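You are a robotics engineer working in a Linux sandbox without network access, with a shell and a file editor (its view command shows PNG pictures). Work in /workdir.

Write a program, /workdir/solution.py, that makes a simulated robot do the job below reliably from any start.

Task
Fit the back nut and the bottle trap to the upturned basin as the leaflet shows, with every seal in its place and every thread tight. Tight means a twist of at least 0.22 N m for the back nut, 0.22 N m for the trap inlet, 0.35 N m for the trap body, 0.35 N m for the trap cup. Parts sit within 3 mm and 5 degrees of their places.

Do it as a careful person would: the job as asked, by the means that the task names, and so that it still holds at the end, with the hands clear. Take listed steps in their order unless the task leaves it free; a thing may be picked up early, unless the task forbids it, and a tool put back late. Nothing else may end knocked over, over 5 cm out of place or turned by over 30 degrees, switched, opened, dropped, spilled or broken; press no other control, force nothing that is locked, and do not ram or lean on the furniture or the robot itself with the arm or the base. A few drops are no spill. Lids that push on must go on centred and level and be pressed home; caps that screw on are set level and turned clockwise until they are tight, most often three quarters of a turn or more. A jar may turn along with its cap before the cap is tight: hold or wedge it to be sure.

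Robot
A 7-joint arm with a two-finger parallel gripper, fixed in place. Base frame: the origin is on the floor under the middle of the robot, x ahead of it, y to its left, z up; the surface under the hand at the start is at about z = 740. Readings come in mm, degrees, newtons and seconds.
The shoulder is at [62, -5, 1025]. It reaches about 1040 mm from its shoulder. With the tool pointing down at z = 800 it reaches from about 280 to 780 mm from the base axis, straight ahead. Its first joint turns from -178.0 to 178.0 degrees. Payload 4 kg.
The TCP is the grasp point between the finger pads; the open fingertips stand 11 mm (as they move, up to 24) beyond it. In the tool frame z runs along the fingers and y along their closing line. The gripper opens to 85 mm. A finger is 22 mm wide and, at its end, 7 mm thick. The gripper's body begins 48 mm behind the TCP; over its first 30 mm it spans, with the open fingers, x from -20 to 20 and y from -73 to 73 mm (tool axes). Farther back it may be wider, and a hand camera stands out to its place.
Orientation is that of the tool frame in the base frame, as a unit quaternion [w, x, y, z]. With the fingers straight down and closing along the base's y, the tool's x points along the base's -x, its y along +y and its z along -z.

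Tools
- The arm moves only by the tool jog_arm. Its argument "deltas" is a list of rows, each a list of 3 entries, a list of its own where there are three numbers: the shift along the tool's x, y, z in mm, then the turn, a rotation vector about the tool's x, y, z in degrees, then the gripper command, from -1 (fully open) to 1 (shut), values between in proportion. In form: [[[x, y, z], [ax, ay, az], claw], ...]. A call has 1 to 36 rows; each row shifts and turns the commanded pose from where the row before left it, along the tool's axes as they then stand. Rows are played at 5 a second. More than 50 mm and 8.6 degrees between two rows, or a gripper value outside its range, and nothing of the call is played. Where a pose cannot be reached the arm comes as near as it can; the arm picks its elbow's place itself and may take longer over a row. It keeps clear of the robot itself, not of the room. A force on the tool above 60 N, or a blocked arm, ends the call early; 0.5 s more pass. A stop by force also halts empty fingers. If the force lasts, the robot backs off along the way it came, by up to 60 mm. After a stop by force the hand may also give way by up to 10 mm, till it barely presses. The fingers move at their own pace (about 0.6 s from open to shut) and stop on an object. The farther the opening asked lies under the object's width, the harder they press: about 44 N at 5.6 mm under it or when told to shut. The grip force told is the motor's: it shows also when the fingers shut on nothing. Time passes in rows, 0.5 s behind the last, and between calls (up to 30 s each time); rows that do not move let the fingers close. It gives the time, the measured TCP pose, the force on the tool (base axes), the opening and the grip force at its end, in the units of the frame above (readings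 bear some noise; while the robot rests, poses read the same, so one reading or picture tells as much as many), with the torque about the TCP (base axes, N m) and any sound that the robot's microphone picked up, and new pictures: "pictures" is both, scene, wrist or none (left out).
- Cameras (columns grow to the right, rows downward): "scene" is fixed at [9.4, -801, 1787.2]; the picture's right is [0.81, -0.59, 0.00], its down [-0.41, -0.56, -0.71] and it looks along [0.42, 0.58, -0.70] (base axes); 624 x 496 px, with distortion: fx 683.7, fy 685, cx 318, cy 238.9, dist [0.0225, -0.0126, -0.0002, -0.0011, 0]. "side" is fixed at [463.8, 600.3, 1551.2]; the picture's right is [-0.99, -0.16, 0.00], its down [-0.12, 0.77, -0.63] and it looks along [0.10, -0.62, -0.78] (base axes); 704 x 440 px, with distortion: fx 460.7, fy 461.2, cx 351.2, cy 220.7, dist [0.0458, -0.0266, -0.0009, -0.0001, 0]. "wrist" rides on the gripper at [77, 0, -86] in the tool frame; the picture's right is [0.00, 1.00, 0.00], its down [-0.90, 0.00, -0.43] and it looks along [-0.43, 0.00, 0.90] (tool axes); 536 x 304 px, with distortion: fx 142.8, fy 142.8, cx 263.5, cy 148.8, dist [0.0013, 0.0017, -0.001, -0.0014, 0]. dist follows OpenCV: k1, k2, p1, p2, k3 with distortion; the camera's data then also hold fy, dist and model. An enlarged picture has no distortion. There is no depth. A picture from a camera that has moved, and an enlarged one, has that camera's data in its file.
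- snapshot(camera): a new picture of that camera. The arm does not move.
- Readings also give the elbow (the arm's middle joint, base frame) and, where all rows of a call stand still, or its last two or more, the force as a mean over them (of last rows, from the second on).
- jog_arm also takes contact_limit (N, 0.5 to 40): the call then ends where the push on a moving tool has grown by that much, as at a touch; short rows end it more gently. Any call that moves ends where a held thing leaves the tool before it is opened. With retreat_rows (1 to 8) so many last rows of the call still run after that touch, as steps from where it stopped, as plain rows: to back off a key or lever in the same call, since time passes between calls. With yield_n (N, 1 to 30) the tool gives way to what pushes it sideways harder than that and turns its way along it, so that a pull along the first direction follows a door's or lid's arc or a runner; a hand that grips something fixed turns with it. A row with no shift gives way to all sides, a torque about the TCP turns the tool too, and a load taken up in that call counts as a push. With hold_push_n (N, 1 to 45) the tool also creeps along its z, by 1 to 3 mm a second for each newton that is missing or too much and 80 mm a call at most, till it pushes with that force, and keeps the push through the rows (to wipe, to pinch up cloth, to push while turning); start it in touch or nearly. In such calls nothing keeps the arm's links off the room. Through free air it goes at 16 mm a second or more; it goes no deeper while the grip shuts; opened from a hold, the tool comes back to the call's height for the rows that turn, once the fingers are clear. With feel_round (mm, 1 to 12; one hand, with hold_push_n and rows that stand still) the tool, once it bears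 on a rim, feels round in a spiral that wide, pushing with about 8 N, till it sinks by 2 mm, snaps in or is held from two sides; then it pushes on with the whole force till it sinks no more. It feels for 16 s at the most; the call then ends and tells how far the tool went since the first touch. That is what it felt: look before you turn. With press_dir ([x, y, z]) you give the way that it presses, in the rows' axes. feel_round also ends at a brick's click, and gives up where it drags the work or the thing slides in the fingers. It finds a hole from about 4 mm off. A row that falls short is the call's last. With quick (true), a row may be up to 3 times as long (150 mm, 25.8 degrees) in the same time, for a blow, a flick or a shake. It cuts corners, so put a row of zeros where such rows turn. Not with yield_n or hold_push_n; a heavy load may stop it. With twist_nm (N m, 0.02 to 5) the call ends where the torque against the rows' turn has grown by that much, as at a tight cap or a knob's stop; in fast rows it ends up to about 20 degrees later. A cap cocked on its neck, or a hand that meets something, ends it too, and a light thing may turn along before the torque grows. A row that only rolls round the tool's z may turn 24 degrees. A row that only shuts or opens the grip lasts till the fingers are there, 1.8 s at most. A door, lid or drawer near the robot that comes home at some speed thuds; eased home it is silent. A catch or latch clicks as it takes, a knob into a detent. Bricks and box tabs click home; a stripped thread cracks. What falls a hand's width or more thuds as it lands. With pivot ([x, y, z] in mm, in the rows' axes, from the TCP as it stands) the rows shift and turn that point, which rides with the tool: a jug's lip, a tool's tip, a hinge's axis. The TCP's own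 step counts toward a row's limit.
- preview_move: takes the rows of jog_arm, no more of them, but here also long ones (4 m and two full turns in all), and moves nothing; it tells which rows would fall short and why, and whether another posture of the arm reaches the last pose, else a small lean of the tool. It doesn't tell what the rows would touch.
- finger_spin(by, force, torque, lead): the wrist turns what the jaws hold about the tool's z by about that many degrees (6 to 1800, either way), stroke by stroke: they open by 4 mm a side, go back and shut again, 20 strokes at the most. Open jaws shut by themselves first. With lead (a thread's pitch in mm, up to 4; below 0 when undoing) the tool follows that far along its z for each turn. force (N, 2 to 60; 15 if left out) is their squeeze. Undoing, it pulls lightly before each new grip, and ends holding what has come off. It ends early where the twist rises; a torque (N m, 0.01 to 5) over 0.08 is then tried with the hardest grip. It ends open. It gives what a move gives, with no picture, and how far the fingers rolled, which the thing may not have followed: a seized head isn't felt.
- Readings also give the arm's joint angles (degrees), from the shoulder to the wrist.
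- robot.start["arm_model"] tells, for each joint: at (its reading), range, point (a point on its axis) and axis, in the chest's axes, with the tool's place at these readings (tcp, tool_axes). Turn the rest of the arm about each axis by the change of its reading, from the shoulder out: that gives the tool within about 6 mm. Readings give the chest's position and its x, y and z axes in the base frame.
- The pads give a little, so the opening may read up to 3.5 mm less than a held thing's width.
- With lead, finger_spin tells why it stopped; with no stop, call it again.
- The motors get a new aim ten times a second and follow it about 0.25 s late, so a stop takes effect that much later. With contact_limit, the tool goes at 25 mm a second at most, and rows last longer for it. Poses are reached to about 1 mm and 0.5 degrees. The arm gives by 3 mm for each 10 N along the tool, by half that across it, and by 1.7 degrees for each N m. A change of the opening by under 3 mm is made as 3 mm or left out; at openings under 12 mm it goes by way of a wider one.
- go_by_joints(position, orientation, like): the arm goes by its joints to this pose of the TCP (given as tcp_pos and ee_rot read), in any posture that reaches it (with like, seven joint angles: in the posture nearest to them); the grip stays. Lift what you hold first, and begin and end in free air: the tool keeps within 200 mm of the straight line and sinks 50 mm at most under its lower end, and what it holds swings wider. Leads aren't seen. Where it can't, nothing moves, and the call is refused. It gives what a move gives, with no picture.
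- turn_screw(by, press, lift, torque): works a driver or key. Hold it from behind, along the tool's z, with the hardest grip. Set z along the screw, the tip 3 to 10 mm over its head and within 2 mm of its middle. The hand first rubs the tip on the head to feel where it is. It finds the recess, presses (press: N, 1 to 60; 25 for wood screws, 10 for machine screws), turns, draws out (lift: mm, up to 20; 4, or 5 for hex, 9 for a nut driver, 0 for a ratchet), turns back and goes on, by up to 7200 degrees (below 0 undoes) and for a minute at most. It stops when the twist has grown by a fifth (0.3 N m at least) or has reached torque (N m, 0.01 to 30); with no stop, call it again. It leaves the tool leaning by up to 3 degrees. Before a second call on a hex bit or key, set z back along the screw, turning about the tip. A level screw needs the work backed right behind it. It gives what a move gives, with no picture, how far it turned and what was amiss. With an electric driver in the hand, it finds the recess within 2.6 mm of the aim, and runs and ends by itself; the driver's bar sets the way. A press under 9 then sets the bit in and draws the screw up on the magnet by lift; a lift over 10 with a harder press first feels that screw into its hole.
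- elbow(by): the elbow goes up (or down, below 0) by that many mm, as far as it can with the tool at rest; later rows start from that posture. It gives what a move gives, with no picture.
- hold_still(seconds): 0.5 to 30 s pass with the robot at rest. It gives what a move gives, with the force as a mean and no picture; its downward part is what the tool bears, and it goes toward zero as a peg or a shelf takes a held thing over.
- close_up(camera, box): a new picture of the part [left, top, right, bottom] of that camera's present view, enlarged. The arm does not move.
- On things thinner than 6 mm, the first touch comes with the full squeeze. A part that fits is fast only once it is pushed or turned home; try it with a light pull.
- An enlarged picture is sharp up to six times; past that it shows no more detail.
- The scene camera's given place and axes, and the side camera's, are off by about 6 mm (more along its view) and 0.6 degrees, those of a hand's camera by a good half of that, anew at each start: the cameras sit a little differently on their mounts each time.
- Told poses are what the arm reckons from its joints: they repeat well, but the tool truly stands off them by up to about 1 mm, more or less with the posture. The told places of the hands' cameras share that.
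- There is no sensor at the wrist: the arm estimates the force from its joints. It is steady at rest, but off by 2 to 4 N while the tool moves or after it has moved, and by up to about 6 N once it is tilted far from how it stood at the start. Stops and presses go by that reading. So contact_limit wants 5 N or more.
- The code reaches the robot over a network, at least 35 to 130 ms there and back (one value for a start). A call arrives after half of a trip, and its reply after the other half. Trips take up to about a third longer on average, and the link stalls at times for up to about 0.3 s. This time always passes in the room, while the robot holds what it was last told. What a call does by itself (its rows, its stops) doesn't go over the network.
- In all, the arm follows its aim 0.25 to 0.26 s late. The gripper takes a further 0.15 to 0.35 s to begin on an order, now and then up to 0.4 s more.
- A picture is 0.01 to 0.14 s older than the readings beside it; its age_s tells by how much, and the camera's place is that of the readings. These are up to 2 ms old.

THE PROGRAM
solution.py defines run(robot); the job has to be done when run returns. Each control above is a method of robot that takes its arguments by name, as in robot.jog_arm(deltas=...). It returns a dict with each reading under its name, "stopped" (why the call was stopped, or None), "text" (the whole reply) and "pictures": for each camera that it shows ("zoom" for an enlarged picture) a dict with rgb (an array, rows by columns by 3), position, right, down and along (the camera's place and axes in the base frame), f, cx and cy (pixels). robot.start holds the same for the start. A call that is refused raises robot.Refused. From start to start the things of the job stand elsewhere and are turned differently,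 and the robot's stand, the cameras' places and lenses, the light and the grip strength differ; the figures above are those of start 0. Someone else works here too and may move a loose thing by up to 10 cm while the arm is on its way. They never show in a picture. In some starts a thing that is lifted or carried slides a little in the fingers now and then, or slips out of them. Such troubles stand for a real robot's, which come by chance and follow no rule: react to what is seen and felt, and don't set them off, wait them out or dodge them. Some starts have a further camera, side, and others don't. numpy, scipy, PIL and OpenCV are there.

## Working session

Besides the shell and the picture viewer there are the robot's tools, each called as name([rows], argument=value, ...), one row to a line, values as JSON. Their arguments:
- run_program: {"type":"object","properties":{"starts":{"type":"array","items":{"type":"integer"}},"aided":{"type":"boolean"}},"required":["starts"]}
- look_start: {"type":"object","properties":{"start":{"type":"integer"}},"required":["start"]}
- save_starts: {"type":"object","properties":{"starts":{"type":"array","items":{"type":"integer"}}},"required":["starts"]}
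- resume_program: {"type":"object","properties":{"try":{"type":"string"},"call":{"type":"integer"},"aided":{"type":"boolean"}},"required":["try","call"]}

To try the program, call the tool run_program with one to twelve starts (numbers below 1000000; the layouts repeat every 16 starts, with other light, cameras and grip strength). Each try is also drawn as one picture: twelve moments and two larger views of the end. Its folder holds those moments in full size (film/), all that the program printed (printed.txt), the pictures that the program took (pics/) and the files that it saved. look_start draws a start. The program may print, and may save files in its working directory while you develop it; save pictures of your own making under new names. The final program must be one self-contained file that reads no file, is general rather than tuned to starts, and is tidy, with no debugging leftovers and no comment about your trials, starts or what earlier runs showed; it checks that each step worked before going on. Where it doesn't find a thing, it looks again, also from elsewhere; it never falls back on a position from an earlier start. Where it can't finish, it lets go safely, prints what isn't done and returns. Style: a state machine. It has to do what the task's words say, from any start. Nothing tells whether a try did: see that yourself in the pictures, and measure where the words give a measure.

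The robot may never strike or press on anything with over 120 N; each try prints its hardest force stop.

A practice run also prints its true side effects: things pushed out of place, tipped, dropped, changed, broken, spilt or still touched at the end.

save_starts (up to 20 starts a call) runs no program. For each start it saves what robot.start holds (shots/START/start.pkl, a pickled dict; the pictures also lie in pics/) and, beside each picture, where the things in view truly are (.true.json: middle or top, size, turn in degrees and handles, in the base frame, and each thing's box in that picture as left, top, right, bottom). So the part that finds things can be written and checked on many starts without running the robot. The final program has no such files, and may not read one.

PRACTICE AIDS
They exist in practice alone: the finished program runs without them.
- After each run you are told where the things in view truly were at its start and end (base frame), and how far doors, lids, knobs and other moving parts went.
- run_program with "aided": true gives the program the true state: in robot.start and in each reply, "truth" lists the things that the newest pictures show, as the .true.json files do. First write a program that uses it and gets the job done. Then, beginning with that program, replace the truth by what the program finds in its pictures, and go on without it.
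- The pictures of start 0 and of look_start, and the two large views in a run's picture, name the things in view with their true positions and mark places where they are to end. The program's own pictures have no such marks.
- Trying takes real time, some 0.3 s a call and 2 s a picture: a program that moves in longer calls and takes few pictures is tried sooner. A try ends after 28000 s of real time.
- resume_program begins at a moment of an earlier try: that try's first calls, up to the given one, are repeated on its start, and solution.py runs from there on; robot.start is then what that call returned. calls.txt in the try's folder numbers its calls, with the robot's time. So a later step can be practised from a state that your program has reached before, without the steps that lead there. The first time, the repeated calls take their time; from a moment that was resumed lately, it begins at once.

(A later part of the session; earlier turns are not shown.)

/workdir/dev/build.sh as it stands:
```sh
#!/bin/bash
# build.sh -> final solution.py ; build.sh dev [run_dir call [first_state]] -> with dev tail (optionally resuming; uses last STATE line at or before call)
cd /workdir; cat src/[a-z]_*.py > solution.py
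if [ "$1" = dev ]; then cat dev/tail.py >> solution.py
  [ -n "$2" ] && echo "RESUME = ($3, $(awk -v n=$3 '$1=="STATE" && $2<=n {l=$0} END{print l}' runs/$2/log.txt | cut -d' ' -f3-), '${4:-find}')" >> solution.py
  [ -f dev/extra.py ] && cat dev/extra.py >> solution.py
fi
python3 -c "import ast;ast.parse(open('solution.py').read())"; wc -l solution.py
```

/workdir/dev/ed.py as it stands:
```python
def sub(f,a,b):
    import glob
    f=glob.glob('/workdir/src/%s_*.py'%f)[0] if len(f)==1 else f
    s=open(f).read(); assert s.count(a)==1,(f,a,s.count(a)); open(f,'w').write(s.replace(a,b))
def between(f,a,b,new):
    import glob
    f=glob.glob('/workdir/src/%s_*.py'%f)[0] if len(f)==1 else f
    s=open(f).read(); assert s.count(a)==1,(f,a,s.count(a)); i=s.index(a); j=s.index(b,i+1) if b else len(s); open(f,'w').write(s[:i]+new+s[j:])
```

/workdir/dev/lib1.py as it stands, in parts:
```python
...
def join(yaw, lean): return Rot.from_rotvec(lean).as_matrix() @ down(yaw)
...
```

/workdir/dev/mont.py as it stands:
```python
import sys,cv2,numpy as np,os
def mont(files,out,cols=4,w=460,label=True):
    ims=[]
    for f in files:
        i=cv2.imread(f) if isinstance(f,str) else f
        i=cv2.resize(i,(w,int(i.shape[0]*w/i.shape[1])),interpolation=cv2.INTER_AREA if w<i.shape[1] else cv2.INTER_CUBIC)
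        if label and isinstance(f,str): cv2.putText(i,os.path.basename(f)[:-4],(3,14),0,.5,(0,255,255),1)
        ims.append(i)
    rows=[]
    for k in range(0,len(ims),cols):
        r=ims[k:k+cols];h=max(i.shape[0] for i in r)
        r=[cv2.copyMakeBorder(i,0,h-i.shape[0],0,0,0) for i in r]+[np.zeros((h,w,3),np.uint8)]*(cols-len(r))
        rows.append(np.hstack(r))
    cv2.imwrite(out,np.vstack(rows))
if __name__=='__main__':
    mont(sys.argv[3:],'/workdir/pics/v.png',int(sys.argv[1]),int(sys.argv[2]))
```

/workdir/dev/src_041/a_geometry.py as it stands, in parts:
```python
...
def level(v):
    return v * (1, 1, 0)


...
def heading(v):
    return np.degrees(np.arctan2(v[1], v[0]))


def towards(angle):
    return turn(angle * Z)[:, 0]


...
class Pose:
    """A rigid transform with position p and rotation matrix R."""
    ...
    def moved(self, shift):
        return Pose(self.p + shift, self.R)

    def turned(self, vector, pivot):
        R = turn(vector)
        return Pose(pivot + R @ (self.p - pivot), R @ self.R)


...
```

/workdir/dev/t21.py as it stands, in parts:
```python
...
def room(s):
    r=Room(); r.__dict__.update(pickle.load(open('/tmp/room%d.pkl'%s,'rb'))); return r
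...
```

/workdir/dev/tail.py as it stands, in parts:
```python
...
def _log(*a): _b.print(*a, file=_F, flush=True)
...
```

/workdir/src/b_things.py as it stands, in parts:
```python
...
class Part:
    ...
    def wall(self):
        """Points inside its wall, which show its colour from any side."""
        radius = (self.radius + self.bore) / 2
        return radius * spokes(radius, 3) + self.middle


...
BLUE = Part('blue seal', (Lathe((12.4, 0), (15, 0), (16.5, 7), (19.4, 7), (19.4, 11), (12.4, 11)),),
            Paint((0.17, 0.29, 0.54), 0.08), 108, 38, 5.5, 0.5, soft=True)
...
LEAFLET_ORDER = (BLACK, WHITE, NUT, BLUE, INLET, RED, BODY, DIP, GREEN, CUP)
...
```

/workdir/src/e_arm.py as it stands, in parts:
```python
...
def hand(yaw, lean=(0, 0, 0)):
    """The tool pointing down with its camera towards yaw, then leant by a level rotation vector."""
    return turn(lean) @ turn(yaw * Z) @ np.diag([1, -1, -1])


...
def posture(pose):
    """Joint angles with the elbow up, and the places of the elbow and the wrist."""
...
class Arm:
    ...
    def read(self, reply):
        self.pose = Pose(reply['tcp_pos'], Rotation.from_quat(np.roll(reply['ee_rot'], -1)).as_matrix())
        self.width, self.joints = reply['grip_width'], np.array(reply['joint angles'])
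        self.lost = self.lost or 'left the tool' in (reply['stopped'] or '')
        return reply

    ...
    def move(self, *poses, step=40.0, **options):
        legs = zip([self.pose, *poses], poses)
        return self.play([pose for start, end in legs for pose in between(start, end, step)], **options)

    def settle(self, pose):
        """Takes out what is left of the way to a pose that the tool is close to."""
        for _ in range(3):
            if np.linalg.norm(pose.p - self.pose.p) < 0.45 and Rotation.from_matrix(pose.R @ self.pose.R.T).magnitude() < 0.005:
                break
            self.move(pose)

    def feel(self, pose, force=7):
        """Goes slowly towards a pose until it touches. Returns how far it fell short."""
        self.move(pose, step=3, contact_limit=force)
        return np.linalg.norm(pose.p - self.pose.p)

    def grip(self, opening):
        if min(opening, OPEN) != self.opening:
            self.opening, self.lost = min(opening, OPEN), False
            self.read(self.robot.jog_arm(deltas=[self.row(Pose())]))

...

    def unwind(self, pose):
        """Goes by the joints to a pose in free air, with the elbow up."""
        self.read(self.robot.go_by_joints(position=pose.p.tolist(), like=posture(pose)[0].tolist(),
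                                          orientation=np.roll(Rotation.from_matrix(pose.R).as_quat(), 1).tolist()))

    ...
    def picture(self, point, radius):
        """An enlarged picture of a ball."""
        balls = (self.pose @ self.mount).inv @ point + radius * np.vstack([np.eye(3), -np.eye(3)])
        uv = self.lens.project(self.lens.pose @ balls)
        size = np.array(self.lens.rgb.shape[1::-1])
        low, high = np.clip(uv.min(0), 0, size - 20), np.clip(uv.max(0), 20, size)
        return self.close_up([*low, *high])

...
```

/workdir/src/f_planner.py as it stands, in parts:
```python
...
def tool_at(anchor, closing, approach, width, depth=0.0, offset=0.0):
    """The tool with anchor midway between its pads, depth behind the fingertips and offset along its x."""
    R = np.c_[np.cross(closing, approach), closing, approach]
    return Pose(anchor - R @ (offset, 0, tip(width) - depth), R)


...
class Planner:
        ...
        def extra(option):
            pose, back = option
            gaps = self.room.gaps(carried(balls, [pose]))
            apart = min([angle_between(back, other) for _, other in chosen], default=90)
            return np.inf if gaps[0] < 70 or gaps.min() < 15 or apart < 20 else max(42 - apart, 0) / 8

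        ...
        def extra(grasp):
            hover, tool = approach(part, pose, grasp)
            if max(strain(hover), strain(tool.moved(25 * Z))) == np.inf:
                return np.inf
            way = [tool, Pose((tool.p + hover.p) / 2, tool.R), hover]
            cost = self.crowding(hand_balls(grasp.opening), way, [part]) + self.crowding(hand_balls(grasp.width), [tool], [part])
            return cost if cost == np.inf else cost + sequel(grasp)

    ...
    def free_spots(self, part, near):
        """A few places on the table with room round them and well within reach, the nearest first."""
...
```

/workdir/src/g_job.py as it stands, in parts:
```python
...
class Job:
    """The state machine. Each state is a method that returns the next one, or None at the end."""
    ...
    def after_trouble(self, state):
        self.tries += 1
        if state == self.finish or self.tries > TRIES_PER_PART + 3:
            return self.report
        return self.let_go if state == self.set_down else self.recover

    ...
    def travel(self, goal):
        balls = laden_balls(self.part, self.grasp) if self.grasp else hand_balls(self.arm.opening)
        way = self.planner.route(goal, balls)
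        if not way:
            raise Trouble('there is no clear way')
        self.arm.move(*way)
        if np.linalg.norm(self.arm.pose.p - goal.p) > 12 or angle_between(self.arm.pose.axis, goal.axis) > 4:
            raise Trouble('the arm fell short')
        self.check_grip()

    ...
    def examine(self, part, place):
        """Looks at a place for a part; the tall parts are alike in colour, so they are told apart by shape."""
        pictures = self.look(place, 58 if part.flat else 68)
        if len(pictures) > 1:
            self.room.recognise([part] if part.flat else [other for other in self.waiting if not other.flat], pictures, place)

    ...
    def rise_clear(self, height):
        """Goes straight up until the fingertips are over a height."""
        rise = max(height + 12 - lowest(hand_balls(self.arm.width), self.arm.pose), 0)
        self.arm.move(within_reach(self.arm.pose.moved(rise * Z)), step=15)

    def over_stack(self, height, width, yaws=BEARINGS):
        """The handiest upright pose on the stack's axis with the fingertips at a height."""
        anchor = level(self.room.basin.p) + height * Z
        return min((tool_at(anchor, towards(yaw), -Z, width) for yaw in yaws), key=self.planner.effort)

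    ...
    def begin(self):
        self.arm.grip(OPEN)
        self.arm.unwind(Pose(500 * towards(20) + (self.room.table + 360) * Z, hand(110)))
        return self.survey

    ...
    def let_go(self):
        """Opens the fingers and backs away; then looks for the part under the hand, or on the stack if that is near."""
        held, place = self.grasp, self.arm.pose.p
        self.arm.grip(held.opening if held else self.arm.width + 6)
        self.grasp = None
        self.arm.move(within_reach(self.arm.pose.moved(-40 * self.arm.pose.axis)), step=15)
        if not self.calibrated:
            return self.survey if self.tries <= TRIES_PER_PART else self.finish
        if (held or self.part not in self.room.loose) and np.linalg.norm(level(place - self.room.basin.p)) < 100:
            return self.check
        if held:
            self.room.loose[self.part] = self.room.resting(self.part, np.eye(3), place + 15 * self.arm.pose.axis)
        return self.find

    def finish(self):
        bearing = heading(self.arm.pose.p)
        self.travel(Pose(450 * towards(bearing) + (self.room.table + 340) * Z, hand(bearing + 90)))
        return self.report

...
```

```bash
cd /workdir; cat > dev/extra.py <<'E'

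_find=Job.find
def _exp(self):
    A,R=self.arm,self.room; S=_S[0]; P=BLUE; res={}; Job.find=_find
    R.fitted={p:R.goal(p) for p in LEAFLET_ORDER[:3]}
    def T():
        A.picture(A.pose@(30*Z),80); t=S.truth[P.name]; return np.array(t['centre'],float),t['tilt']
    V=dict(cur=(5.5,0,(27,31,35,39,54)),fast=(6.5,0,(54,)),two=(6.5,0,(37,54)),high=(5.5,4,(54,)),lo=(1.5,0,(27,31,35,39,54)))
    axis=level(R.basin.p); home=level(self.planner.free_spots(P,R.loose[P].p)[0]); yaw=towards(0)
    self.examine(P,R.loose[P].p); c=np.array(S.truth[P.name]['centre'],float); t=0; R.loose.pop(P)
    rng=np.random.default_rng(1)
    def machine(state):
        self.tries=0; n=''
        while P not in R.fitted and state not in (self.finish,self.report):
            n+=state.__name__[:2]+'.'
            try: state=state()
            except Trouble as e: n+='!'; state=self.after_trouble(state)
        R.fitted.pop(P); R.loose.pop(P,None); return n
    def extract():
        for roll in (0,15,-15,0,25):
            anchor=axis+12.5*yaw+(R.table+114)*Z
            tool=min((tool_at(anchor,s*yaw,-Z,14) for s in (-1,1)),key=strain).turned(roll*np.cross(Z,yaw),anchor)
            A.grip(18.5); self.travel(tool.moved(20*Z)); A.settle(tool.moved(20*Z)); A.move(tool.moved(1.3*Z),step=6); A.settle(tool.moved(1.3*Z)); A.grip(0); w=A.width
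            try: A.move(A.pose.moved(25*Z),step=5)
            except Trouble: pass
            c,t=T(); _log('EXT',roll,w,c,t)
            if c[2]>865: break
        else: raise RuntimeError('no extraction')
        down=A.pose.moved(home+745.5*Z-c); self.travel(down.moved(15*Z)); A.feel(down,6); A.grip(18.5); A.move(A.pose.moved(25*Z),step=10); return T()
    try:
      for k in range(60):
        name=list(V)[k%5]; lev,up,steps=V[name]
        try:
            if t>4 or abs(c[2]-745.5)>1.5:
                A.grip(30); R.loose[P]=Pose(c-5*Z); _log('EXP redo',c,t,machine(self.find)); c,t=extract(); continue
            c0=level(c)+740*Z; tool=min((tool_at(c0+lev*Z+level(rng.normal(0,.5,3)),s*yaw,-Z,23) for s in (-1,1)),key=strain)
            A.grip(54); self.travel(tool.moved(25*Z)) if k==0 else A.move(tool.moved(25*Z)); A.move(tool,step=6); A.settle(tool); A.grip(23); A.move(A.pose.moved(25*Z),step=8)
            goal=tool.moved(axis+(R.table+108)*Z-c0+level(rng.normal(0,.6,3))); self.travel(goal.moved(20*Z)); A.settle(goal.moved(20*Z))
            A.feel(goal.moved(-3*Z))
            if up: A.move(A.pose.moved(up*Z))
            tr=['%d'%T()[1]] if name=='cur' else []
            for o in steps:
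                A.grip(o)
                if name=='cur' and o<50: c2,t2=T(); tr.append('%d@%d'%(t2,c2[2]-850))
            A.move(A.pose.moved(25*Z),step=12); c2,t2=T(); ok=t2<5 and abs(c2[2]-853.3)<1.5
            res.setdefault(name,[]).append('ok' if ok else 't%d'%t2)
            if tr: _log('TR',*tr,ok)
            if not ok: _log('EXP rec',name,t2,machine(self.check))
            c,t=extract()
        except Trouble as e:
            _log('EXP',repr(e)[:60]); self.grasp=None; A.grip(54); A.move(A.pose.moved(40*Z),step=8); machine(self.check); c,t=extract()
    finally:
      for k,v in res.items(): _log('EXP',k,' '.join(v))
Job.find=_exp
E
dev/build.sh dev 043_start11 90
```

```text
1823 solution.py
```

resume_program(try="043_start11", call=90, aided=true)

```text
start 11: the program ran to its end; ended at 677 s after 237 calls; force stops 0; side effects: bt hat is still touched; picture: runs/053_start11/film.png
truly, at the start (base frame, mm): thick black washer middle [550.0, 119.0, 764.0], turned -95.0 degrees; white washer middle [648.0, 210.0, 762.0], turned -95.0 degrees; blue seal middle [412.0, 14.0, 745.0], turned -29.0 degrees; red seal middle [559.0, 218.0, 762.0], turned -95.0 degrees; dip tube middle [581.0, -334.0, 770.0], turned -115.0 degrees; green seal middle [729.0, 103.0, 762.0], turned -95.0 degrees; back nut middle [427.0, 178.0, 747.0], turned -154.0 degrees; trap inlet middle [490.0, -332.0, 763.0], turned -39.0 degrees; trap body middle [752.0, -414.0, 767.0], turned 168.0 degrees; trap cup middle [440.0, -64.0, 764.0], turned 2.0 degrees
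truly, at the end (base frame, mm): thick black washer middle [550.0, 119.0, 764.0], turned -95.0 degrees; white washer middle [648.0, 210.0, 762.0], turned -95.0 degrees; blue seal middle [581.0, 362.0, 1039.0], turned 97.0 degrees; red seal middle [559.0, 218.0, 762.0], turned -95.0 degrees; dip tube middle [581.0, -334.0, 770.0], turned -115.0 degrees; green seal middle [729.0, 103.0, 762.0], turned -95.0 degrees; back nut middle [427.0, 178.0, 747.0], turned -154.0 degrees; trap inlet middle [490.0, -332.0, 763.0], turned -39.0 degrees; trap body middle [752.0, -414.0, 767.0], turned 168.0 degrees; trap cup middle [440.0, -64.0, 764.0], turned 2.0 degrees; seal board middle [644.0, 161.0, 751.0], turned -95.0 degrees
Traceback (most recent call last):
  File "solution.py", line 1765, in run
    try: job.run()
         ~~~~~~~^^
  File "solution.py", line 1275, in run
    state = state()
  File "solution.py", line 1804, in _exp
    A.grip(30); R.loose[P]=Pose(c-5*Z); _log('EXP redo',c,t,machine(self.find)); c,t=extract(); continue
                                                            ~~~~~~~^^^^^^^^^^^
  File "solution.py", line 1787, in machine
    R.fitted.pop(P); R.loose.pop(P,None); return n
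    ~~~~~~~~~~~~^^^
KeyError: Part(name='blue seal', solids=(<<run_path>.Lathe object at 0x7f4f8da8f820>,), paint=Paint(shares=(0.17, 0.29, 0.54), spread=0.08, darkest=0.15, brightest=9.0), seat=108, grip_width=38, grip_level=5.5, clarity=0.5, two_way=False, torque=0, run_in=0, soft=True, limp=False, thin=False)

calls 326 clock 676 cpu 162
```

```bash
cd /workdir; f=runs/053_start11/log.txt; grep "EXP\|^TR" $f | cut -c1-200 | tail -45; grep EXT $f | head -8; grep -c EXT $f; grep "joints" $f | head -5
```

```text
TR 0 0@4 0@4 0@4 0@3 True
EXP cur ok
    A.grip(30); R.loose[P]=Pose(c-5*Z); _log('EXP redo',c,t,machine(self.find)); c,t=extract(); continue
EXT 0 11.9 [ 618. -151.  878.] 0
1
    joints [ 65.  45.  48. 106. -44.  49. -85.] off [ 30.   8.  48.   1. -45.  11.  40.]
    joints [ 71.  23.  24. 113. -13.  46. -10.] off [ 18.   1.  24.   1. -13.   1.  13.]
    joints [-49.  44.  23.  31. -16. 106. 107.] off [  6.   0.  23.   1. -16.   1.   6.]
    joints [-49.  44.  23.  31. -16. 106. 107.] off [  6.   0.  23.   1. -16.   1.   6.]
    joints [ 14.  30.  50.  99. -26.  63. -15.] off [ 34.   6.  50.   1. -25.   5.  25.]
```

```bash
cd /workdir; cat > /tmp/p5.py <<'E'
exec(open('/workdir/dev/ed.py').read())
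sub('e','''    def unwind(self, pose):
''','''    def raise_elbow(self):
        """The elbow drifts sideways in long moves; this brings it back up, where the planning takes it to be."""
        if abs(self.joints[2]) > 20:
            self.read(self.robot.elbow(by=250))

    def contorted(self):
        return np.abs(self.joints - posture(self.pose)[0]).max() > 70

    def unwind(self, pose):
''')
sub('g','''        self.arm.move(*way)
''','''        self.arm.move(*way)
        self.arm.raise_elbow()
''')
sub('g','''        if not self.calibrated:
            return self.survey if''','''        if self.arm.contorted():
            self.rise_clear(self.room.table + 330)
            self.arm.unwind(self.parking())
        if not self.calibrated:
            return self.survey if''')
sub('g','''        self.arm.unwind(Pose(500 * towards(20) + (self.room.table + 360) * Z, hand(110)))
''','''        self.arm.unwind(self.parking())
''')
sub('g','''        bearing = heading(self.arm.pose.p)
        self.travel(Pose(450 * towards(bearing) + (self.room.table + 340) * Z, hand(bearing + 90)))
''','''        self.travel(self.parking())
''')
sub('g','''    def over_stack(self''','''    def parking(self):
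        """A pose well above everything, at the arm's present bearing."""
        bearing = np.clip(heading(self.arm.pose.p), -60, 60)
        return Pose(480 * towards(bearing) + (self.room.table + 360) * Z, hand(bearing + 90))

    def over_stack(self''')
sub('dev/extra.py',"""        down=A.pose.moved(home+745.5*Z-c); self.travel(down.moved(15*Z)); A.feel(down,6); A.grip(18.5); A.move(A.pose.moved(25*Z),step=10); return T()
""","""        down=A.pose.moved(axis+45*yaw+817*Z-c); A.move(A.pose.moved(level(down.p-A.pose.p)),down,step=10)
        for n in range(4):
            A.feel(down.moved(-12*yaw),5); A.grip(A.width+3.2); A.move(A.pose.moved(22*Z),step=6); c,t=T()
            if c[2]<820: break
            _log('EXT stuck',c,t); A.grip(0); A.move(down,step=10)
        A.move(A.pose.moved(50*Z+10*yaw)); return c,t
""")
sub('dev/extra.py',"if t>4 or abs(c[2]-745.5)>1.5:","if t>6 or min(abs(c[2]-745.5),abs(c[2]-815.5))>1.6:")
sub('dev/extra.py',"c0=level(c)+740*Z; tool=min((tool_at(c0+lev*Z+level(rng.normal(0,.5,3)),s*yaw,","c0=level(c)+(740 if c[2]<780 else 810)*Z; tool=min((tool_at(c0+lev*Z+level(rng.normal(0,.5,3)),s*towards(90),")
sub('dev/extra.py',"A.grip(54); self.travel(tool.moved(25*Z)) if k==0 else A.move(tool.moved(25*Z)); A.move(tool,step=6); A.settle(tool); A.grip(23); A.move(A.pose.moved(25*Z),step=8)","A.grip(54); self.travel(tool.moved(55*Z)); A.move(tool.moved(12*Z)); A.move(tool,step=6); A.settle(tool); A.grip(23); A.move(A.pose.moved(25*Z),step=8)")
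sub('dev/extra.py',"s*yaw,-Z,14) for s in (-1,1)),key=strain).turned(roll*np.cross(Z,yaw),anchor)","s*yaw,-Z,14) for s in (-1,1)),key=strain).turned(roll*np.cross(Z,yaw),anchor)")
E
python3 /tmp/p5.py; dev/build.sh dev 043_start11 90
```

```text
1844 solution.py
```

resume_program(try="043_start11", call=90, aided=true)

```text
start 11: the program ran to its end; ended at 1084 s after 471 calls; force stops 0; side effects: none; picture: runs/054_start11/film.png
truly, at the start (base frame, mm): thick black washer middle [550.0, 119.0, 764.0], turned -95.0 degrees; white washer middle [648.0, 210.0, 762.0], turned -95.0 degrees; blue seal middle [412.0, 14.0, 745.0], turned -29.0 degrees; red seal middle [559.0, 218.0, 762.0], turned -95.0 degrees; dip tube middle [581.0, -334.0, 770.0], turned -115.0 degrees; green seal middle [729.0, 103.0, 762.0], turned -95.0 degrees; back nut middle [427.0, 178.0, 747.0], turned -154.0 degrees; trap inlet middle [490.0, -332.0, 763.0], turned -39.0 degrees; trap body middle [752.0, -414.0, 767.0], turned 168.0 degrees; trap cup middle [440.0, -64.0, 764.0], turned 2.0 degrees
truly, at the end (base frame, mm): thick black washer middle [550.0, 119.0, 764.0], turned -95.0 degrees; white washer middle [648.0, 210.0, 762.0], turned -95.0 degrees; blue seal middle [620.0, -151.0, 829.0], turned 55.0 degrees; red seal middle [559.0, 218.0, 762.0], turned -95.0 degrees; dip tube middle [581.0, -334.0, 770.0], turned -115.0 degrees; green seal middle [729.0, 103.0, 762.0], turned -95.0 degrees; back nut middle [427.0, 178.0, 747.0], turned -154.0 degrees; trap inlet middle [490.0, -332.0, 763.0], turned -39.0 degrees; trap body middle [752.0, -414.0, 767.0], turned 168.0 degrees; trap cup middle [440.0, -64.0, 764.0], turned 2.0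 degrees; seal board middle [644.0, 161.0, 751.0], turned -95.0 degrees
Traceback (most recent call last):
  File "solution.py", line 1781, in run
    try: job.run()
         ~~~~~~~^^
  File "solution.py", line 1283, in run
    state = state()
  File "solution.py", line 1838, in _exp
    if not ok: _log('EXP rec',name,t2,machine(self.check))
                                      ~~~~~~~^^^^^^^^^^^^
  File "solution.py", line 1803, in machine
    R.fitted.pop(P); R.loose.pop(P,None); return n
    ~~~~~~~~~~~~^^^
KeyError: Part(name='blue seal', solids=(<<run_path>.Lathe object at 0x7f89b6c8f820>,), paint=Paint(shares=(0.17, 0.29, 0.54), spread=0.08, darkest=0.15, brightest=9.0), seat=108, grip_width=38, grip_level=5.5, clarity=0.5, two_way=False, torque=0, run_in=0, soft=True, limp=False, thin=False)

calls 560 clock 1084 cpu 253
```

```bash
cd /workdir; f=runs/054_start11/log.txt; grep "EXP\|^TR" $f | cut -c1-200 | tail -45; grep EXT $f | head -8; grep -c EXT $f; grep "joints\|elbow" $f | head -5
```

```text
TR 1 0@4 0@4 0@4 0@3 True
EXP Trouble('stopped in row 4: the held thing left the tool; the
EXP rec two 45 ch.su.se.fi.pi.ca.pl.ch.
EXP cur ok
EXP two t45
EXP high t90
    if not ok: _log('EXP rec',name,t2,machine(self.check))
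EXT 0 11.9 [ 618. -151.  879.] 0
EXT 0 12.5 [ 617. -152.  879.] 0
EXT 0 11.9 [ 617. -151.  879.] 0
3
     ! elbow  ['out of reach, approached as far as the arm can: row 1']
     ! elbow  ['out of reach, approached as far as the arm can: row 1']
     ! elbow  ['out of reach, approached as far as the arm can: row 1']
     ! elbow  ['out of reach, approached as far as the arm can: row 1']
     ! elbow  ['out of reach, approached as far as the arm can: row 1']
```

```bash
cd /workdir; cat > /tmp/p6.py <<'E'
exec(open('/workdir/dev/ed.py').read())
between('dev/extra.py',"    try:\n      for k in range(60):","Job.find=_exp",'''    def wall(k):
        nonlocal c,t
        bite,d=[(5.5,3.2),(5.5,5),(4.5,3.2),(6.5,4)][k%4]; name='wall%s_%s'%(bite,d)
        c0=level(c)+(740 if c[2]<780 else 810)*Z; anchor=c0+12.9*yaw+(11-bite)*Z+level(rng.normal(0,.8,3))
        tool=min((tool_at(anchor,s*yaw,-Z,14) for s in (-1,1)),key=strain); A.grip(18.5)
        self.travel(tool.moved(55*Z)) if k==0 else A.move(tool.moved(55*Z)); A.move(tool.moved(15*Z)); A.settle(tool.moved(15*Z)); left=A.feel(tool,8); A.grip(0); w=A.width; A.move(A.pose.moved(55*Z),step=10)
        c1,t1=T(); goal=A.pose.moved(axis+853.3*Z-c1+level(rng.normal(0,.7,3))); self.travel(goal.moved(20*Z)) if k==0 else A.move(goal.moved(20*Z)); A.settle(goal.moved(20*Z))
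        l2=A.feel(goal.moved(-3*Z)); A.grip(A.width+d)
        try: A.move(A.pose.moved(22*Z),step=5)
        except Trouble: pass
        c2,t2=T(); ok=t2<5 and abs(c2[2]-853.3)<1.5
        res.setdefault(name,[]).append('%s(l%.0f w%.0f t%d l%.0f)'%('ok' if ok else 'z%dt%d'%(c2[2],t2),left,w,t1,l2))
        for n in range(3):
            if c2[2]<866: break
            A.grip(0); A.feel(goal.moved(-3*Z)); A.grip(A.width+3.2); A.move(A.pose.moved(22*Z),step=5); c2,t2=T(); res[name].append('>z%dt%d'%(c2[2],t2))
        if not(t2<5 and abs(c2[2]-853.3)<1.5): _log('EXP rec',name,t2,machine(self.check))
        c,t=extract()
    try:
      for k in range(32):
        try:
            if t>6 or min(abs(c[2]-745.5),abs(c[2]-815.5))>1.6:
                A.grip(30); R.loose[P]=Pose(c-5*Z); _log('EXP redo',c,t,machine(self.find)); c,t=extract(); continue
            wall(k)
        except Trouble as e:
            _log('EXP',repr(e)[:60]); self.grasp=None; A.grip(18); A.move(A.pose.moved(40*Z),step=8); machine(self.check); c,t=extract()
    finally:
      for k,v in res.items(): _log('EXP',k,' '.join(v))
''')
E
cp dev/extra.py dev/extra_blue2.py; python3 /tmp/p6.py; dev/build.sh dev 043_start11 90; grep -B3 -A25 "z00[0-9] on_stack None" runs/054_start11/log.txt | grep -v "^STATE\|elbow" | cut -c1-130 | sed -n '1,4p;30,60p'
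```

```text
1847 solution.py
     ! jog_arm  ['stopped in row 4: the held thing left the tool; the commanded pose is now the measured one']
EXP Trouble('stopped in row 4: the held thing left the tool; the
#154 t278 CHECK blue w54.1 tries0 g0
    z002 on_stack None -1.00 err[-44.3  -2.   39. ] tilt0/0
#276 t478 FIND blue w84.8 tries0 g0
    z012 recognise blue [ 803.9 -223.5  750.8] 0.48 err[ 1.2 -1.6  0.7] tilt45/45
#282 t512 PICK blue w84.8 tries0 g0
    grasp pitch 24 open 54 lean 23 
    z013 confirm True [-0.1  0.1 -0. ] 0.47 err[ 1.1 -1.5  0.7] tilt45/45
    feel left [0.2 0.  0.7]
#291 t553 CARRY blue w24.1 tries0 g3
    z014 in_hand [-0.2 -0.   0. ] [-0.  0.  0.] 0.19 err[1.  0.  1.1] tilt0/2 exp err[1.2 0.1 1. ] tilt0/2
#296 t558 PLACE blue w24.1 tries0 g0
    feel left [ 0.2 -0.3 -4.1]
#304 t569 CHECK blue w54.5 tries0 g0
    z015 on_stack [-0.2 -1.1  0.3] 0.61 err[ 0.5 -1.1  1.3] tilt0/0
EXP rec two 45 ch.su.se.fi.pi.ca.pl.ch.
EXT 0 11.9 [ 617. -151.  879.] 0
    feel left [-1.6  0.2 -0.8]
    feel left [ 0.3 -0.1 -4.5]
```

resume_program(try="043_start11", call=90, aided=true)

```text
start 11: the program ran to its end; ended at 877 s after 366 calls; force stops 0; side effects: bt hat is still touched; picture: runs/055_start11/film.png
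truly, at the start (base frame, mm): thick black washer middle [550.0, 119.0, 764.0], turned -95.0 degrees; white washer middle [648.0, 210.0, 762.0], turned -95.0 degrees; blue seal middle [412.0, 14.0, 745.0], turned -29.0 degrees; red seal middle [559.0, 218.0, 762.0], turned -95.0 degrees; dip tube middle [581.0, -334.0, 770.0], turned -115.0 degrees; green seal middle [729.0, 103.0, 762.0], turned -95.0 degrees; back nut middle [427.0, 178.0, 747.0], turned -154.0 degrees; trap inlet middle [490.0, -332.0, 763.0], turned -39.0 degrees; trap body middle [752.0, -414.0, 767.0], turned 168.0 degrees; trap cup middle [440.0, -64.0, 764.0], turned 2.0 degrees
truly, at the end (base frame, mm): thick black washer middle [550.0, 119.0, 764.0], turned -95.0 degrees; white washer middle [648.0, 210.0, 762.0], turned -95.0 degrees; blue seal middle [580.0, 362.0, 1043.0], turned 68.0 degrees; red seal middle [559.0, 218.0, 762.0], turned -95.0 degrees; dip tube middle [581.0, -334.0, 770.0], turned -115.0 degrees; green seal middle [729.0, 103.0, 762.0], turned -95.0 degrees; back nut middle [427.0, 178.0, 747.0], turned -154.0 degrees; trap inlet middle [490.0, -332.0, 763.0], turned -39.0 degrees; trap body middle [752.0, -414.0, 767.0], turned 168.0 degrees; trap cup middle [440.0, -64.0, 764.0], turned 2.0 degrees; seal board middle [644.0, 161.0, 751.0], turned -95.0 degrees
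Traceback (most recent call last):
  File "solution.py", line 1781, in run
    try: job.run()
         ~~~~~~~^^
  File "solution.py", line 1283, in run
    state = state()
  File "solution.py", line 1841, in _exp
    A.grip(30); R.loose[P]=Pose(c-5*Z); _log('EXP redo',c,t,machine(self.find)); c,t=extract(); continue
                                                            ~~~~~~~^^^^^^^^^^^
  File "solution.py", line 1803, in machine
    R.fitted.pop(P); R.loose.pop(P,None); return n
    ~~~~~~~~~~~~^^^
KeyError: Part(name='blue seal', solids=(<<run_path>.Lathe object at 0x7f5629a8f6f0>,), paint=Paint(shares=(0.17, 0.29, 0.54), spread=0.08, darkest=0.15, brightest=9.0), seat=108, grip_width=38, grip_level=5.5, clarity=0.5, two_way=False, torque=0, run_in=0, soft=True, limp=False, thin=False)

calls 455 clock 877 cpu 195
```

```bash
cd /workdir; f=runs/055_start11/log.txt; grep "EXP\|^TR" $f | cut -c1-400 | tail -45; grep EXT $f | grep -v "^EXT 0" | head -8; grep -c EXT $f
```

```text
EXP rec wall5.5_3.2 0 ch.su.se.fi.pi.ca.pl.ch.
EXP wall5.5_3.2 z745t0(l5 w0 t0 l1)
    A.grip(30); R.loose[P]=Pose(c-5*Z); _log('EXP redo',c,t,machine(self.find)); c,t=extract(); continue
EXT 15 0.0 [ 617. -150.  853.] 0
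EXT -15 12.9 [ 617. -151.  879.] 4
EXT stuck [ 662. -151.  841.] 5
EXT stuck [ 663. -152.  839.] 4
EXT stuck [ 662. -151.  838.] 5
EXT stuck [ 662. -151.  839.] 5
7
```

```bash
cd /workdir; cp dev/extra_blue2.py dev/extra.py; cat > /tmp/p7.py <<'E'
exec(open('/workdir/dev/ed.py').read())
sub('dev/extra.py',"for roll in (0,15,-15,0,25):\n            anchor=axis+12.5*yaw+(R.table+114)*Z","for roll in (0,)*8:\n            anchor=axis+12.5*yaw+(R.table+114)*Z+rng.normal(0,.4,3)*(roll==0)")
between('dev/extra.py',"    V=dict(","    axis=","    V=dict(cur=(5.5,0,4),lo=(4,2.5,3),seat=(7,0,3))\n")
between('dev/extra.py',"    try:\n      for k in range(60):","Job.find=_exp",'''    try:
      for k in range(66):
        name=list(V)[k%3]; lev,up,step=V[name]; dy=(0,1.2,-1.2,.6,-.6,1.8,-1.8)[k//3%7]
        try:
            if t>6 or min(abs(c[2]-745.5),abs(c[2]-815.5))>1.6:
                A.grip(30); R.loose[P]=Pose(c-5*Z); _log('EXP redo',c,t,machine(self.find)); c,t=extract(); continue
            c0=level(c)+(740 if c[2]<780 else 810)*Z; tool=min((tool_at(c0+lev*Z,s*towards(90),-Z,23) for s in (-1,1)),key=strain)
            A.grip(54); self.travel(tool.moved(55*Z)); A.move(tool.moved(12*Z)); A.move(tool,step=6); A.settle(tool); A.grip(23)
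            goal=tool.moved(axis+(R.table+108)*Z-c0+dy*Y)
            A.move(A.pose.moved(25*Z),step=8); self.travel(goal.moved(20*Z)) if c0[2]<780 else A.move(tool.moved(58*Z),goal.moved(20*Z),step=10); A.settle(goal.moved(20*Z))
            left=A.feel(goal.moved(-3*Z))
            if up: A.move(A.pose.moved(up*Z))
            for o in np.arange(A.width+step,41,step): A.grip(o)
            A.grip(54); A.move(A.pose.moved(25*Z),step=12); c2,t2=T(); ok=t2<5 and abs(c2[2]-853.3)<1.5
            res.setdefault(name,[]).append('ok' if ok else '[%s l%.0f z%d t%d]'%(dy,left,c2[2],t2))
            if not ok:
                if np.linalg.norm(level(c2)-axis)>25: R.loose[P]=Pose(c2-5*Z)
                elif c2[2]<845: break
                _log('EXP rec',name,t2,machine(self.find if P in R.loose else self.check))
            c,t=extract()
        except Trouble as e:
            res.setdefault(name,[]).append('X'); self.grasp=None; A.grip(54); A.move(A.pose.moved(40*Z),step=8); c,t=T()
            if np.linalg.norm(level(c)-axis)<25: machine(self.check); c,t=extract()
    finally:
      for k,v in res.items(): _log('EXP',k,' '.join(v))
''')
E
python3 /tmp/p7.py; cp dev/extra.py dev/extra_blue3.py; dev/build.sh dev 043_start11 90
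```

```text
1845 solution.py
```

resume_program(try="043_start11", call=90, aided=true)

```text
start 11: the program ran to its end; ended at 1299 s after 736 calls; force stops 1, the hardest at 60 N; side effects: none; picture: runs/056_start11/film.png
truly, at the start (base frame, mm): thick black washer middle [550.0, 119.0, 764.0], turned -95.0 degrees; white washer middle [648.0, 210.0, 762.0], turned -95.0 degrees; blue seal middle [412.0, 14.0, 745.0], turned -29.0 degrees; red seal middle [559.0, 218.0, 762.0], turned -95.0 degrees; dip tube middle [581.0, -334.0, 770.0], turned -115.0 degrees; green seal middle [729.0, 103.0, 762.0], turned -95.0 degrees; back nut middle [427.0, 178.0, 747.0], turned -154.0 degrees; trap inlet middle [490.0, -332.0, 763.0], turned -39.0 degrees; trap body middle [752.0, -414.0, 767.0], turned 168.0 degrees; trap cup middle [440.0, -64.0, 764.0], turned 2.0 degrees
truly, at the end (base frame, mm): thick black washer middle [550.0, 119.0, 764.0], turned -95.0 degrees; white washer middle [648.0, 210.0, 762.0], turned -95.0 degrees; blue seal middle [619.0, -155.0, 861.0], turned 53.0 degrees; red seal middle [559.0, 218.0, 762.0], turned -95.0 degrees; dip tube middle [581.0, -334.0, 770.0], turned -115.0 degrees; green seal middle [729.0, 103.0, 762.0], turned -95.0 degrees; back nut middle [427.0, 178.0, 747.0], turned -154.0 degrees; trap inlet middle [490.0, -332.0, 763.0], turned -39.0 degrees; trap body middle [752.0, -414.0, 767.0], turned 168.0 degrees; trap cup middle [440.0, -64.0, 764.0], turned 2.0 degrees; seal board middle [644.0, 161.0, 751.0], turned -95.0 degrees
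Traceback (most recent call last):
  File "solution.py", line 1781, in run
    try: job.run()
         ~~~~~~~^^
  File "solution.py", line 1283, in run
    state = state()
  File "solution.py", line 1825, in _exp
    A.grip(30); R.loose[P]=Pose(c-5*Z); _log('EXP redo',c,t,machine(self.find)); c,t=extract(); continue
                                                            ~~~~~~~^^^^^^^^^^^
  File "solution.py", line 1803, in machine
    R.fitted.pop(P); R.loose.pop(P,None); return n
    ~~~~~~~~~~~~^^^
KeyError: Part(name='blue seal', solids=(<<run_path>.Lathe object at 0x7f1fa943b820>,), paint=Paint(shares=(0.17, 0.29, 0.54), spread=0.08, darkest=0.15, brightest=9.0), seat=108, grip_width=38, grip_level=5.5, clarity=0.5, two_way=False, torque=0, run_in=0, soft=True, limp=False, thin=False)

calls 825 clock 1299 cpu 146
```

```bash
cd /workdir; f=runs/056_start11/log.txt; grep "EXP\|^TR" $f | cut -c1-400 | tail -45; grep EXT $f | grep -v "^EXT 0" | head -8; grep -c EXT $f
```

```text
EXP redo [ 654. -187.  815.] 9 fi.pi.ca.pl.ch.
EXP cur X ok ok ok ok X
EXP lo ok ok X ok
EXP seat X ok ok
    A.grip(30); R.loose[P]=Pose(c-5*Z); _log('EXP redo',c,t,machine(self.find)); c,t=extract(); continue
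EXT stuck [ 660. -151.  839.] 4
13
```

```bash
cd /workdir; f=runs/056_start11/log.txt; grep -v "^STATE\|elbow\|feel left\|^EXT 0" $f | cut -c1-150 | tail -75 | head -40; grep -n "60 N\|force" $f | cut -c1-200
```

```text
#621 t885 SURVEY blue w85.1 tries0 g0
#632 t908 SEARCH blue w84.8 tries0 g0
    z011 board [643.4 160.1 740.5]
#632 t908 CHECK blue w84.8 tries2 g0
    z012 on_stack None -1.00 err[-0.3  4.  -7. ] tilt0/62
#639 t926 SURVEY blue w85.1 tries2 g0
#649 t944 SEARCH blue w84.8 tries2 g0
    z013 board [644.5 160.1 740.5]
#649 t944 CHECK blue w84.8 tries4 g0
    z014 on_stack None -1.00 err[-0.3  4.  -7. ] tilt0/62
#656 t962 SURVEY blue w85.1 tries4 g0
#672 t986 SEARCH blue w85.1 tries4 g0
    joints [-37.  26.  30.  71. -12.  87. -83.] off [ 18.   1.  30.   1. -12.   1.  10.]
    z015 board [644.8 158.5 740.5]
#672 t986 CHECK blue w85.1 tries6 g0
    joints [-37.  26.  30.  71. -12.  87. -83.] off [ 18.   1.  30.   1. -12.   1.  10.]
    z016 on_stack None -1.00 err[-0.3  4.  -7. ] tilt0/62
#678 t1007 SURVEY blue w85.1 tries6 g0
#689 t1029 SEARCH blue w85.1 tries6 g0
    z017 board [643.2 160.3 740.5]
#689 t1029 CHECK blue w85.1 tries8 g0
    z018 on_stack None -1.00 err[-0.3  4.  -7. ] tilt0/62
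#697 t1049 SURVEY blue w85.1 tries8 g0
#707 t1066 SEARCH blue w84.8 tries8 g0
    z019 board [644.4 159.8 740.5]
#707 t1066 CHECK blue w84.8 tries10 g0
    z020 on_stack None -1.00 err[-0.3  4.  -7. ] tilt0/62
#713 t1082 SURVEY blue w85.1 tries10 g0
#729 t1108 SEARCH blue w85.1 tries10 g0
    z021 board [644.7 158.4 740.5]
#729 t1108 CHECK blue w85.1 tries12 g0
    z022 on_stack None -1.00 err[-0.3  4.  -7. ] tilt0/62
#736 t1128 SURVEY blue w85.1 tries12 g0
#747 t1148 SEARCH blue w84.8 tries12 g0
    z023 board [643.2 160.3 740.5]
#747 t1148 CHECK blue w84.8 tries14 g0
    z024 on_stack None -1.00 err[-0.3  4.  -7. ] tilt0/62
#754 t1164 SURVEY blue w85.1 tries14 g0
    joints [ -3.  25.  24.  99. -12.  58. -29.] off [ 17.   1.  24.   1. -11.   1.  11.]
#765 t1182 SEARCH blue w84.8 tries14 g0
51:     ! jog_arm  ['stopped in row 1: the force on the tool passed its limit at 60 N (the readings are from after the stop); the c']
```

```bash
cd /workdir; f=runs/056_start11/log.txt; grep -v "^STATE\|elbow" $f | cut -c1-130 | sed -n '1,4p;44,52p;72,100p'; python3 dev/mont.py 1 1300 runs/056_start11/z012*.jpg
```

```text
    z001 recognise blue [412.9  12.4 740.5] 0.51 err[ 0.9 -1.6  1. ] tilt0/0
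     ! jog_arm  ['stopped in row 8: the held thing left the tool; the commanded pose is now the measured one']
#115 t231 CHECK blue w54.5 tries0 g0
    z002 on_stack [ 1.  -1.   0.2] 0.60 err[ 0.7 -1.   1.2] tilt1/0
    feel left [-0.2  0.1 -5.9]
     ! jog_arm  ['stopped in row 1: the force on the tool passed its limit at 60 N (the readings are from after the stop); the c']
EXT 0 0.0 [ 618. -151.  853.] 0
EXT 0 11.9 [ 618. -150.  878.] 0
    feel left [-0.   0.2 -1. ]
    feel left [-0.1 -0.  -6. ]
EXT 0 12.5 [ 618. -151.  880.] 4
    feel left [-4.7 -0.1  0.1]
     ! jog_arm  ['stopped in row 1: the held thing left the tool; the commanded pose is now the measured one']
    z012 on_stack None -1.00 err[-0.3  4.  -7. ] tilt0/62
#639 t926 SURVEY blue w85.1 tries2 g0
#649 t944 SEARCH blue w84.8 tries2 g0
    z013 board [644.5 160.1 740.5]
#649 t944 CHECK blue w84.8 tries4 g0
    z014 on_stack None -1.00 err[-0.3  4.  -7. ] tilt0/62
#656 t962 SURVEY blue w85.1 tries4 g0
#672 t986 SEARCH blue w85.1 tries4 g0
    joints [-37.  26.  30.  71. -12.  87. -83.] off [ 18.   1.  30.   1. -12.   1.  10.]
    z015 board [644.8 158.5 740.5]
#672 t986 CHECK blue w85.1 tries6 g0
    joints [-37.  26.  30.  71. -12.  87. -83.] off [ 18.   1.  30.   1. -12.   1.  10.]
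    z016 on_stack None -1.00 err[-0.3  4.  -7. ] tilt0/62
#678 t1007 SURVEY blue w85.1 tries6 g0
#689 t1029 SEARCH blue w85.1 tries6 g0
    z017 board [643.2 160.3 740.5]
#689 t1029 CHECK blue w85.1 tries8 g0
    z018 on_stack None -1.00 err[-0.3  4.  -7. ] tilt0/62
#697 t1049 SURVEY blue w85.1 tries8 g0
#707 t1066 SEARCH blue w84.8 tries8 g0
    z019 board [644.4 159.8 740.5]
#707 t1066 CHECK blue w84.8 tries10 g0
    z020 on_stack None -1.00 err[-0.3  4.  -7. ] tilt0/62
#713 t1082 SURVEY blue w85.1 tries10 g0
#729 t1108 SEARCH blue w85.1 tries10 g0
    z021 board [644.7 158.4 740.5]
#729 t1108 CHECK blue w85.1 tries12 g0
    z022 on_stack None -1.00 err[-0.3  4.  -7. ] tilt0/62
#736 t1128 SURVEY blue w85.1 tries12 g0
```

View /workdir/pics/v.png

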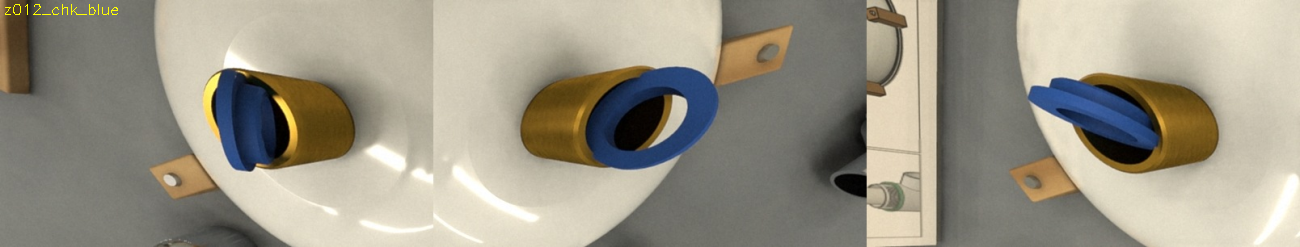

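```bash
cd /workdir; f=runs/056_start11/log.txt; grep -v "^STATE\|elbow\|feel left \[-[3-9]" $f | cut -c1-100 | sed 's/ *! jog_arm  ..stopped in//; s/the held thing left the tool.*/LEFT/; s/ *feel left/fl/' | sed -n '1,62p' | tr '\n' '|'
```

```text
    z001 recognise blue [412.9  12.4 740.5] 0.51 err[ 0.9 -1.6  1. ] tilt0/0| row 8: LEFT|#115 t231 CHECK blue w54.5 tries0 g0|    z002 on_stack [ 1.  -1.   0.2] 0.60 err[ 0.7 -1.   1.2] tilt1/0|EXT 0 11.9 [ 618. -151.  879.] 0|fl [-2.  -0.7 -1.2]|fl [-0.3 -0.1 -6. ]|EXT 0 11.9 [ 617. -151.  879.] 0|fl [-2.1 -0.9 -1.8]| row 4: LEFT|fl [ 0.5  0.2 -4.4]|EXT 0 11.9 [ 618. -151.  879.] 0|fl [-1.9  0.4 -0.9]|fl [-0.2  0.6 -6.4]|EXT 0 12.5 [ 617. -151.  880.] 4|fl [-10.4  -0.6   0.7]|EXT stuck [ 660. -151.  839.] 4|fl [-0.2  0.5 -1.6]|#272 t436 FIND blue w30.0 tries0 g0|    z003 recognise blue [ 654.  -188.4  810.2] 0.57 err[ 0.6 -2.   0.7] tilt9/9|#279 t445 PICK blue w85.1 tries0 g0|    grasp pitch 8 open 54 lean 4 |    z004 confirm True [0.2 0.  0. ] 0.57 err[ 0.8 -2.   0.7] tilt9/9|fl [ 0.  -0.1 -0.4]|#287 t457 CARRY blue w23.1 tries0 g4|    z005 in_hand [ 1.5  0.  -0. ] [ 0. -0.  0.] 0.16 err[0.8 0.2 1.3] tilt0/1 exp err[-0.6  0.6  1.1|#292 t461 PLACE blue w23.1 tries0 g0|fl [-0.4  0.3 -4.6]|#303 t476 CHECK blue w54.8 tries0 g0|    z006 on_stack [ 0.3 -1.2  0.2] 0.59 err[ 0.9 -2.1  1.2] tilt1/0|EXP redo [ 654. -187.  815.] 9 fi.pi.ca.pl.ch.|EXT 0 12.5 [ 618. -151.  880.] 0|fl [-1.6 -0.8 -0.6]|fl [-0.2 -0.2 -4.1]|EXT 0 11.9 [ 618. -151.  879.] 0|fl [-2.2  0.1 -1.6]| row 1: LEFT|fl [-0.9  0.5 -2.9]|EXT 0 11.9 [ 617. -151.  879.] 1|fl [-0.5 -0.2 -1.1]|fl [-0.2  0.4 -5. ]|EXT 0 11.9 [ 618. -150.  879.] 0|fl [-0.2  0.1 -5.9]| row 1: the force on the tool passed its limit at 60 N (the readings are|EXT 0 0.0 [ 618. -151.  853.] 0|EXT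 0 11.9 [ 618. -150.  878.] 0|fl [-0.   0.2 -1. ]|fl [-0.1 -0.  -6. ]|EXT 0 12.5 [ 618. -151.  880.] 4| row 1: LEFT|fl [ 1.1 -0.2 -4.5]|EXT 0 11.9 [ 619. -150.  880.] 7| row 6: LEFT|#582 t832 FIND blue w30.4 tries0 g0|    z007 recognise blue [ 800.4 -135.3  746.2] 0.54 err[ 1.3 -1.3  0.3] tilt22/22|#589 t842 PICK blue w85.1 tries0 g0|    grasp pitch 8 open 54 lean 15 |    z008 confirm True [-0.3  0.2  0. ] 0.47 err[ 1.  -1.1  0.3] tilt22/22|fl [-0.4  0.3 -0.4]|#598 t857 CARRY blue w23.1 tries0 g5|    z009 in_hand [ 2.5 -0.  -3.6] [-0. -0.  0.] 0.20 err[3.7 3.4 4.7] tilt0/8 exp err[0.8 2.7 1.5] t|#603 t862 PLACE blue w23.1 tries0 g0|
```

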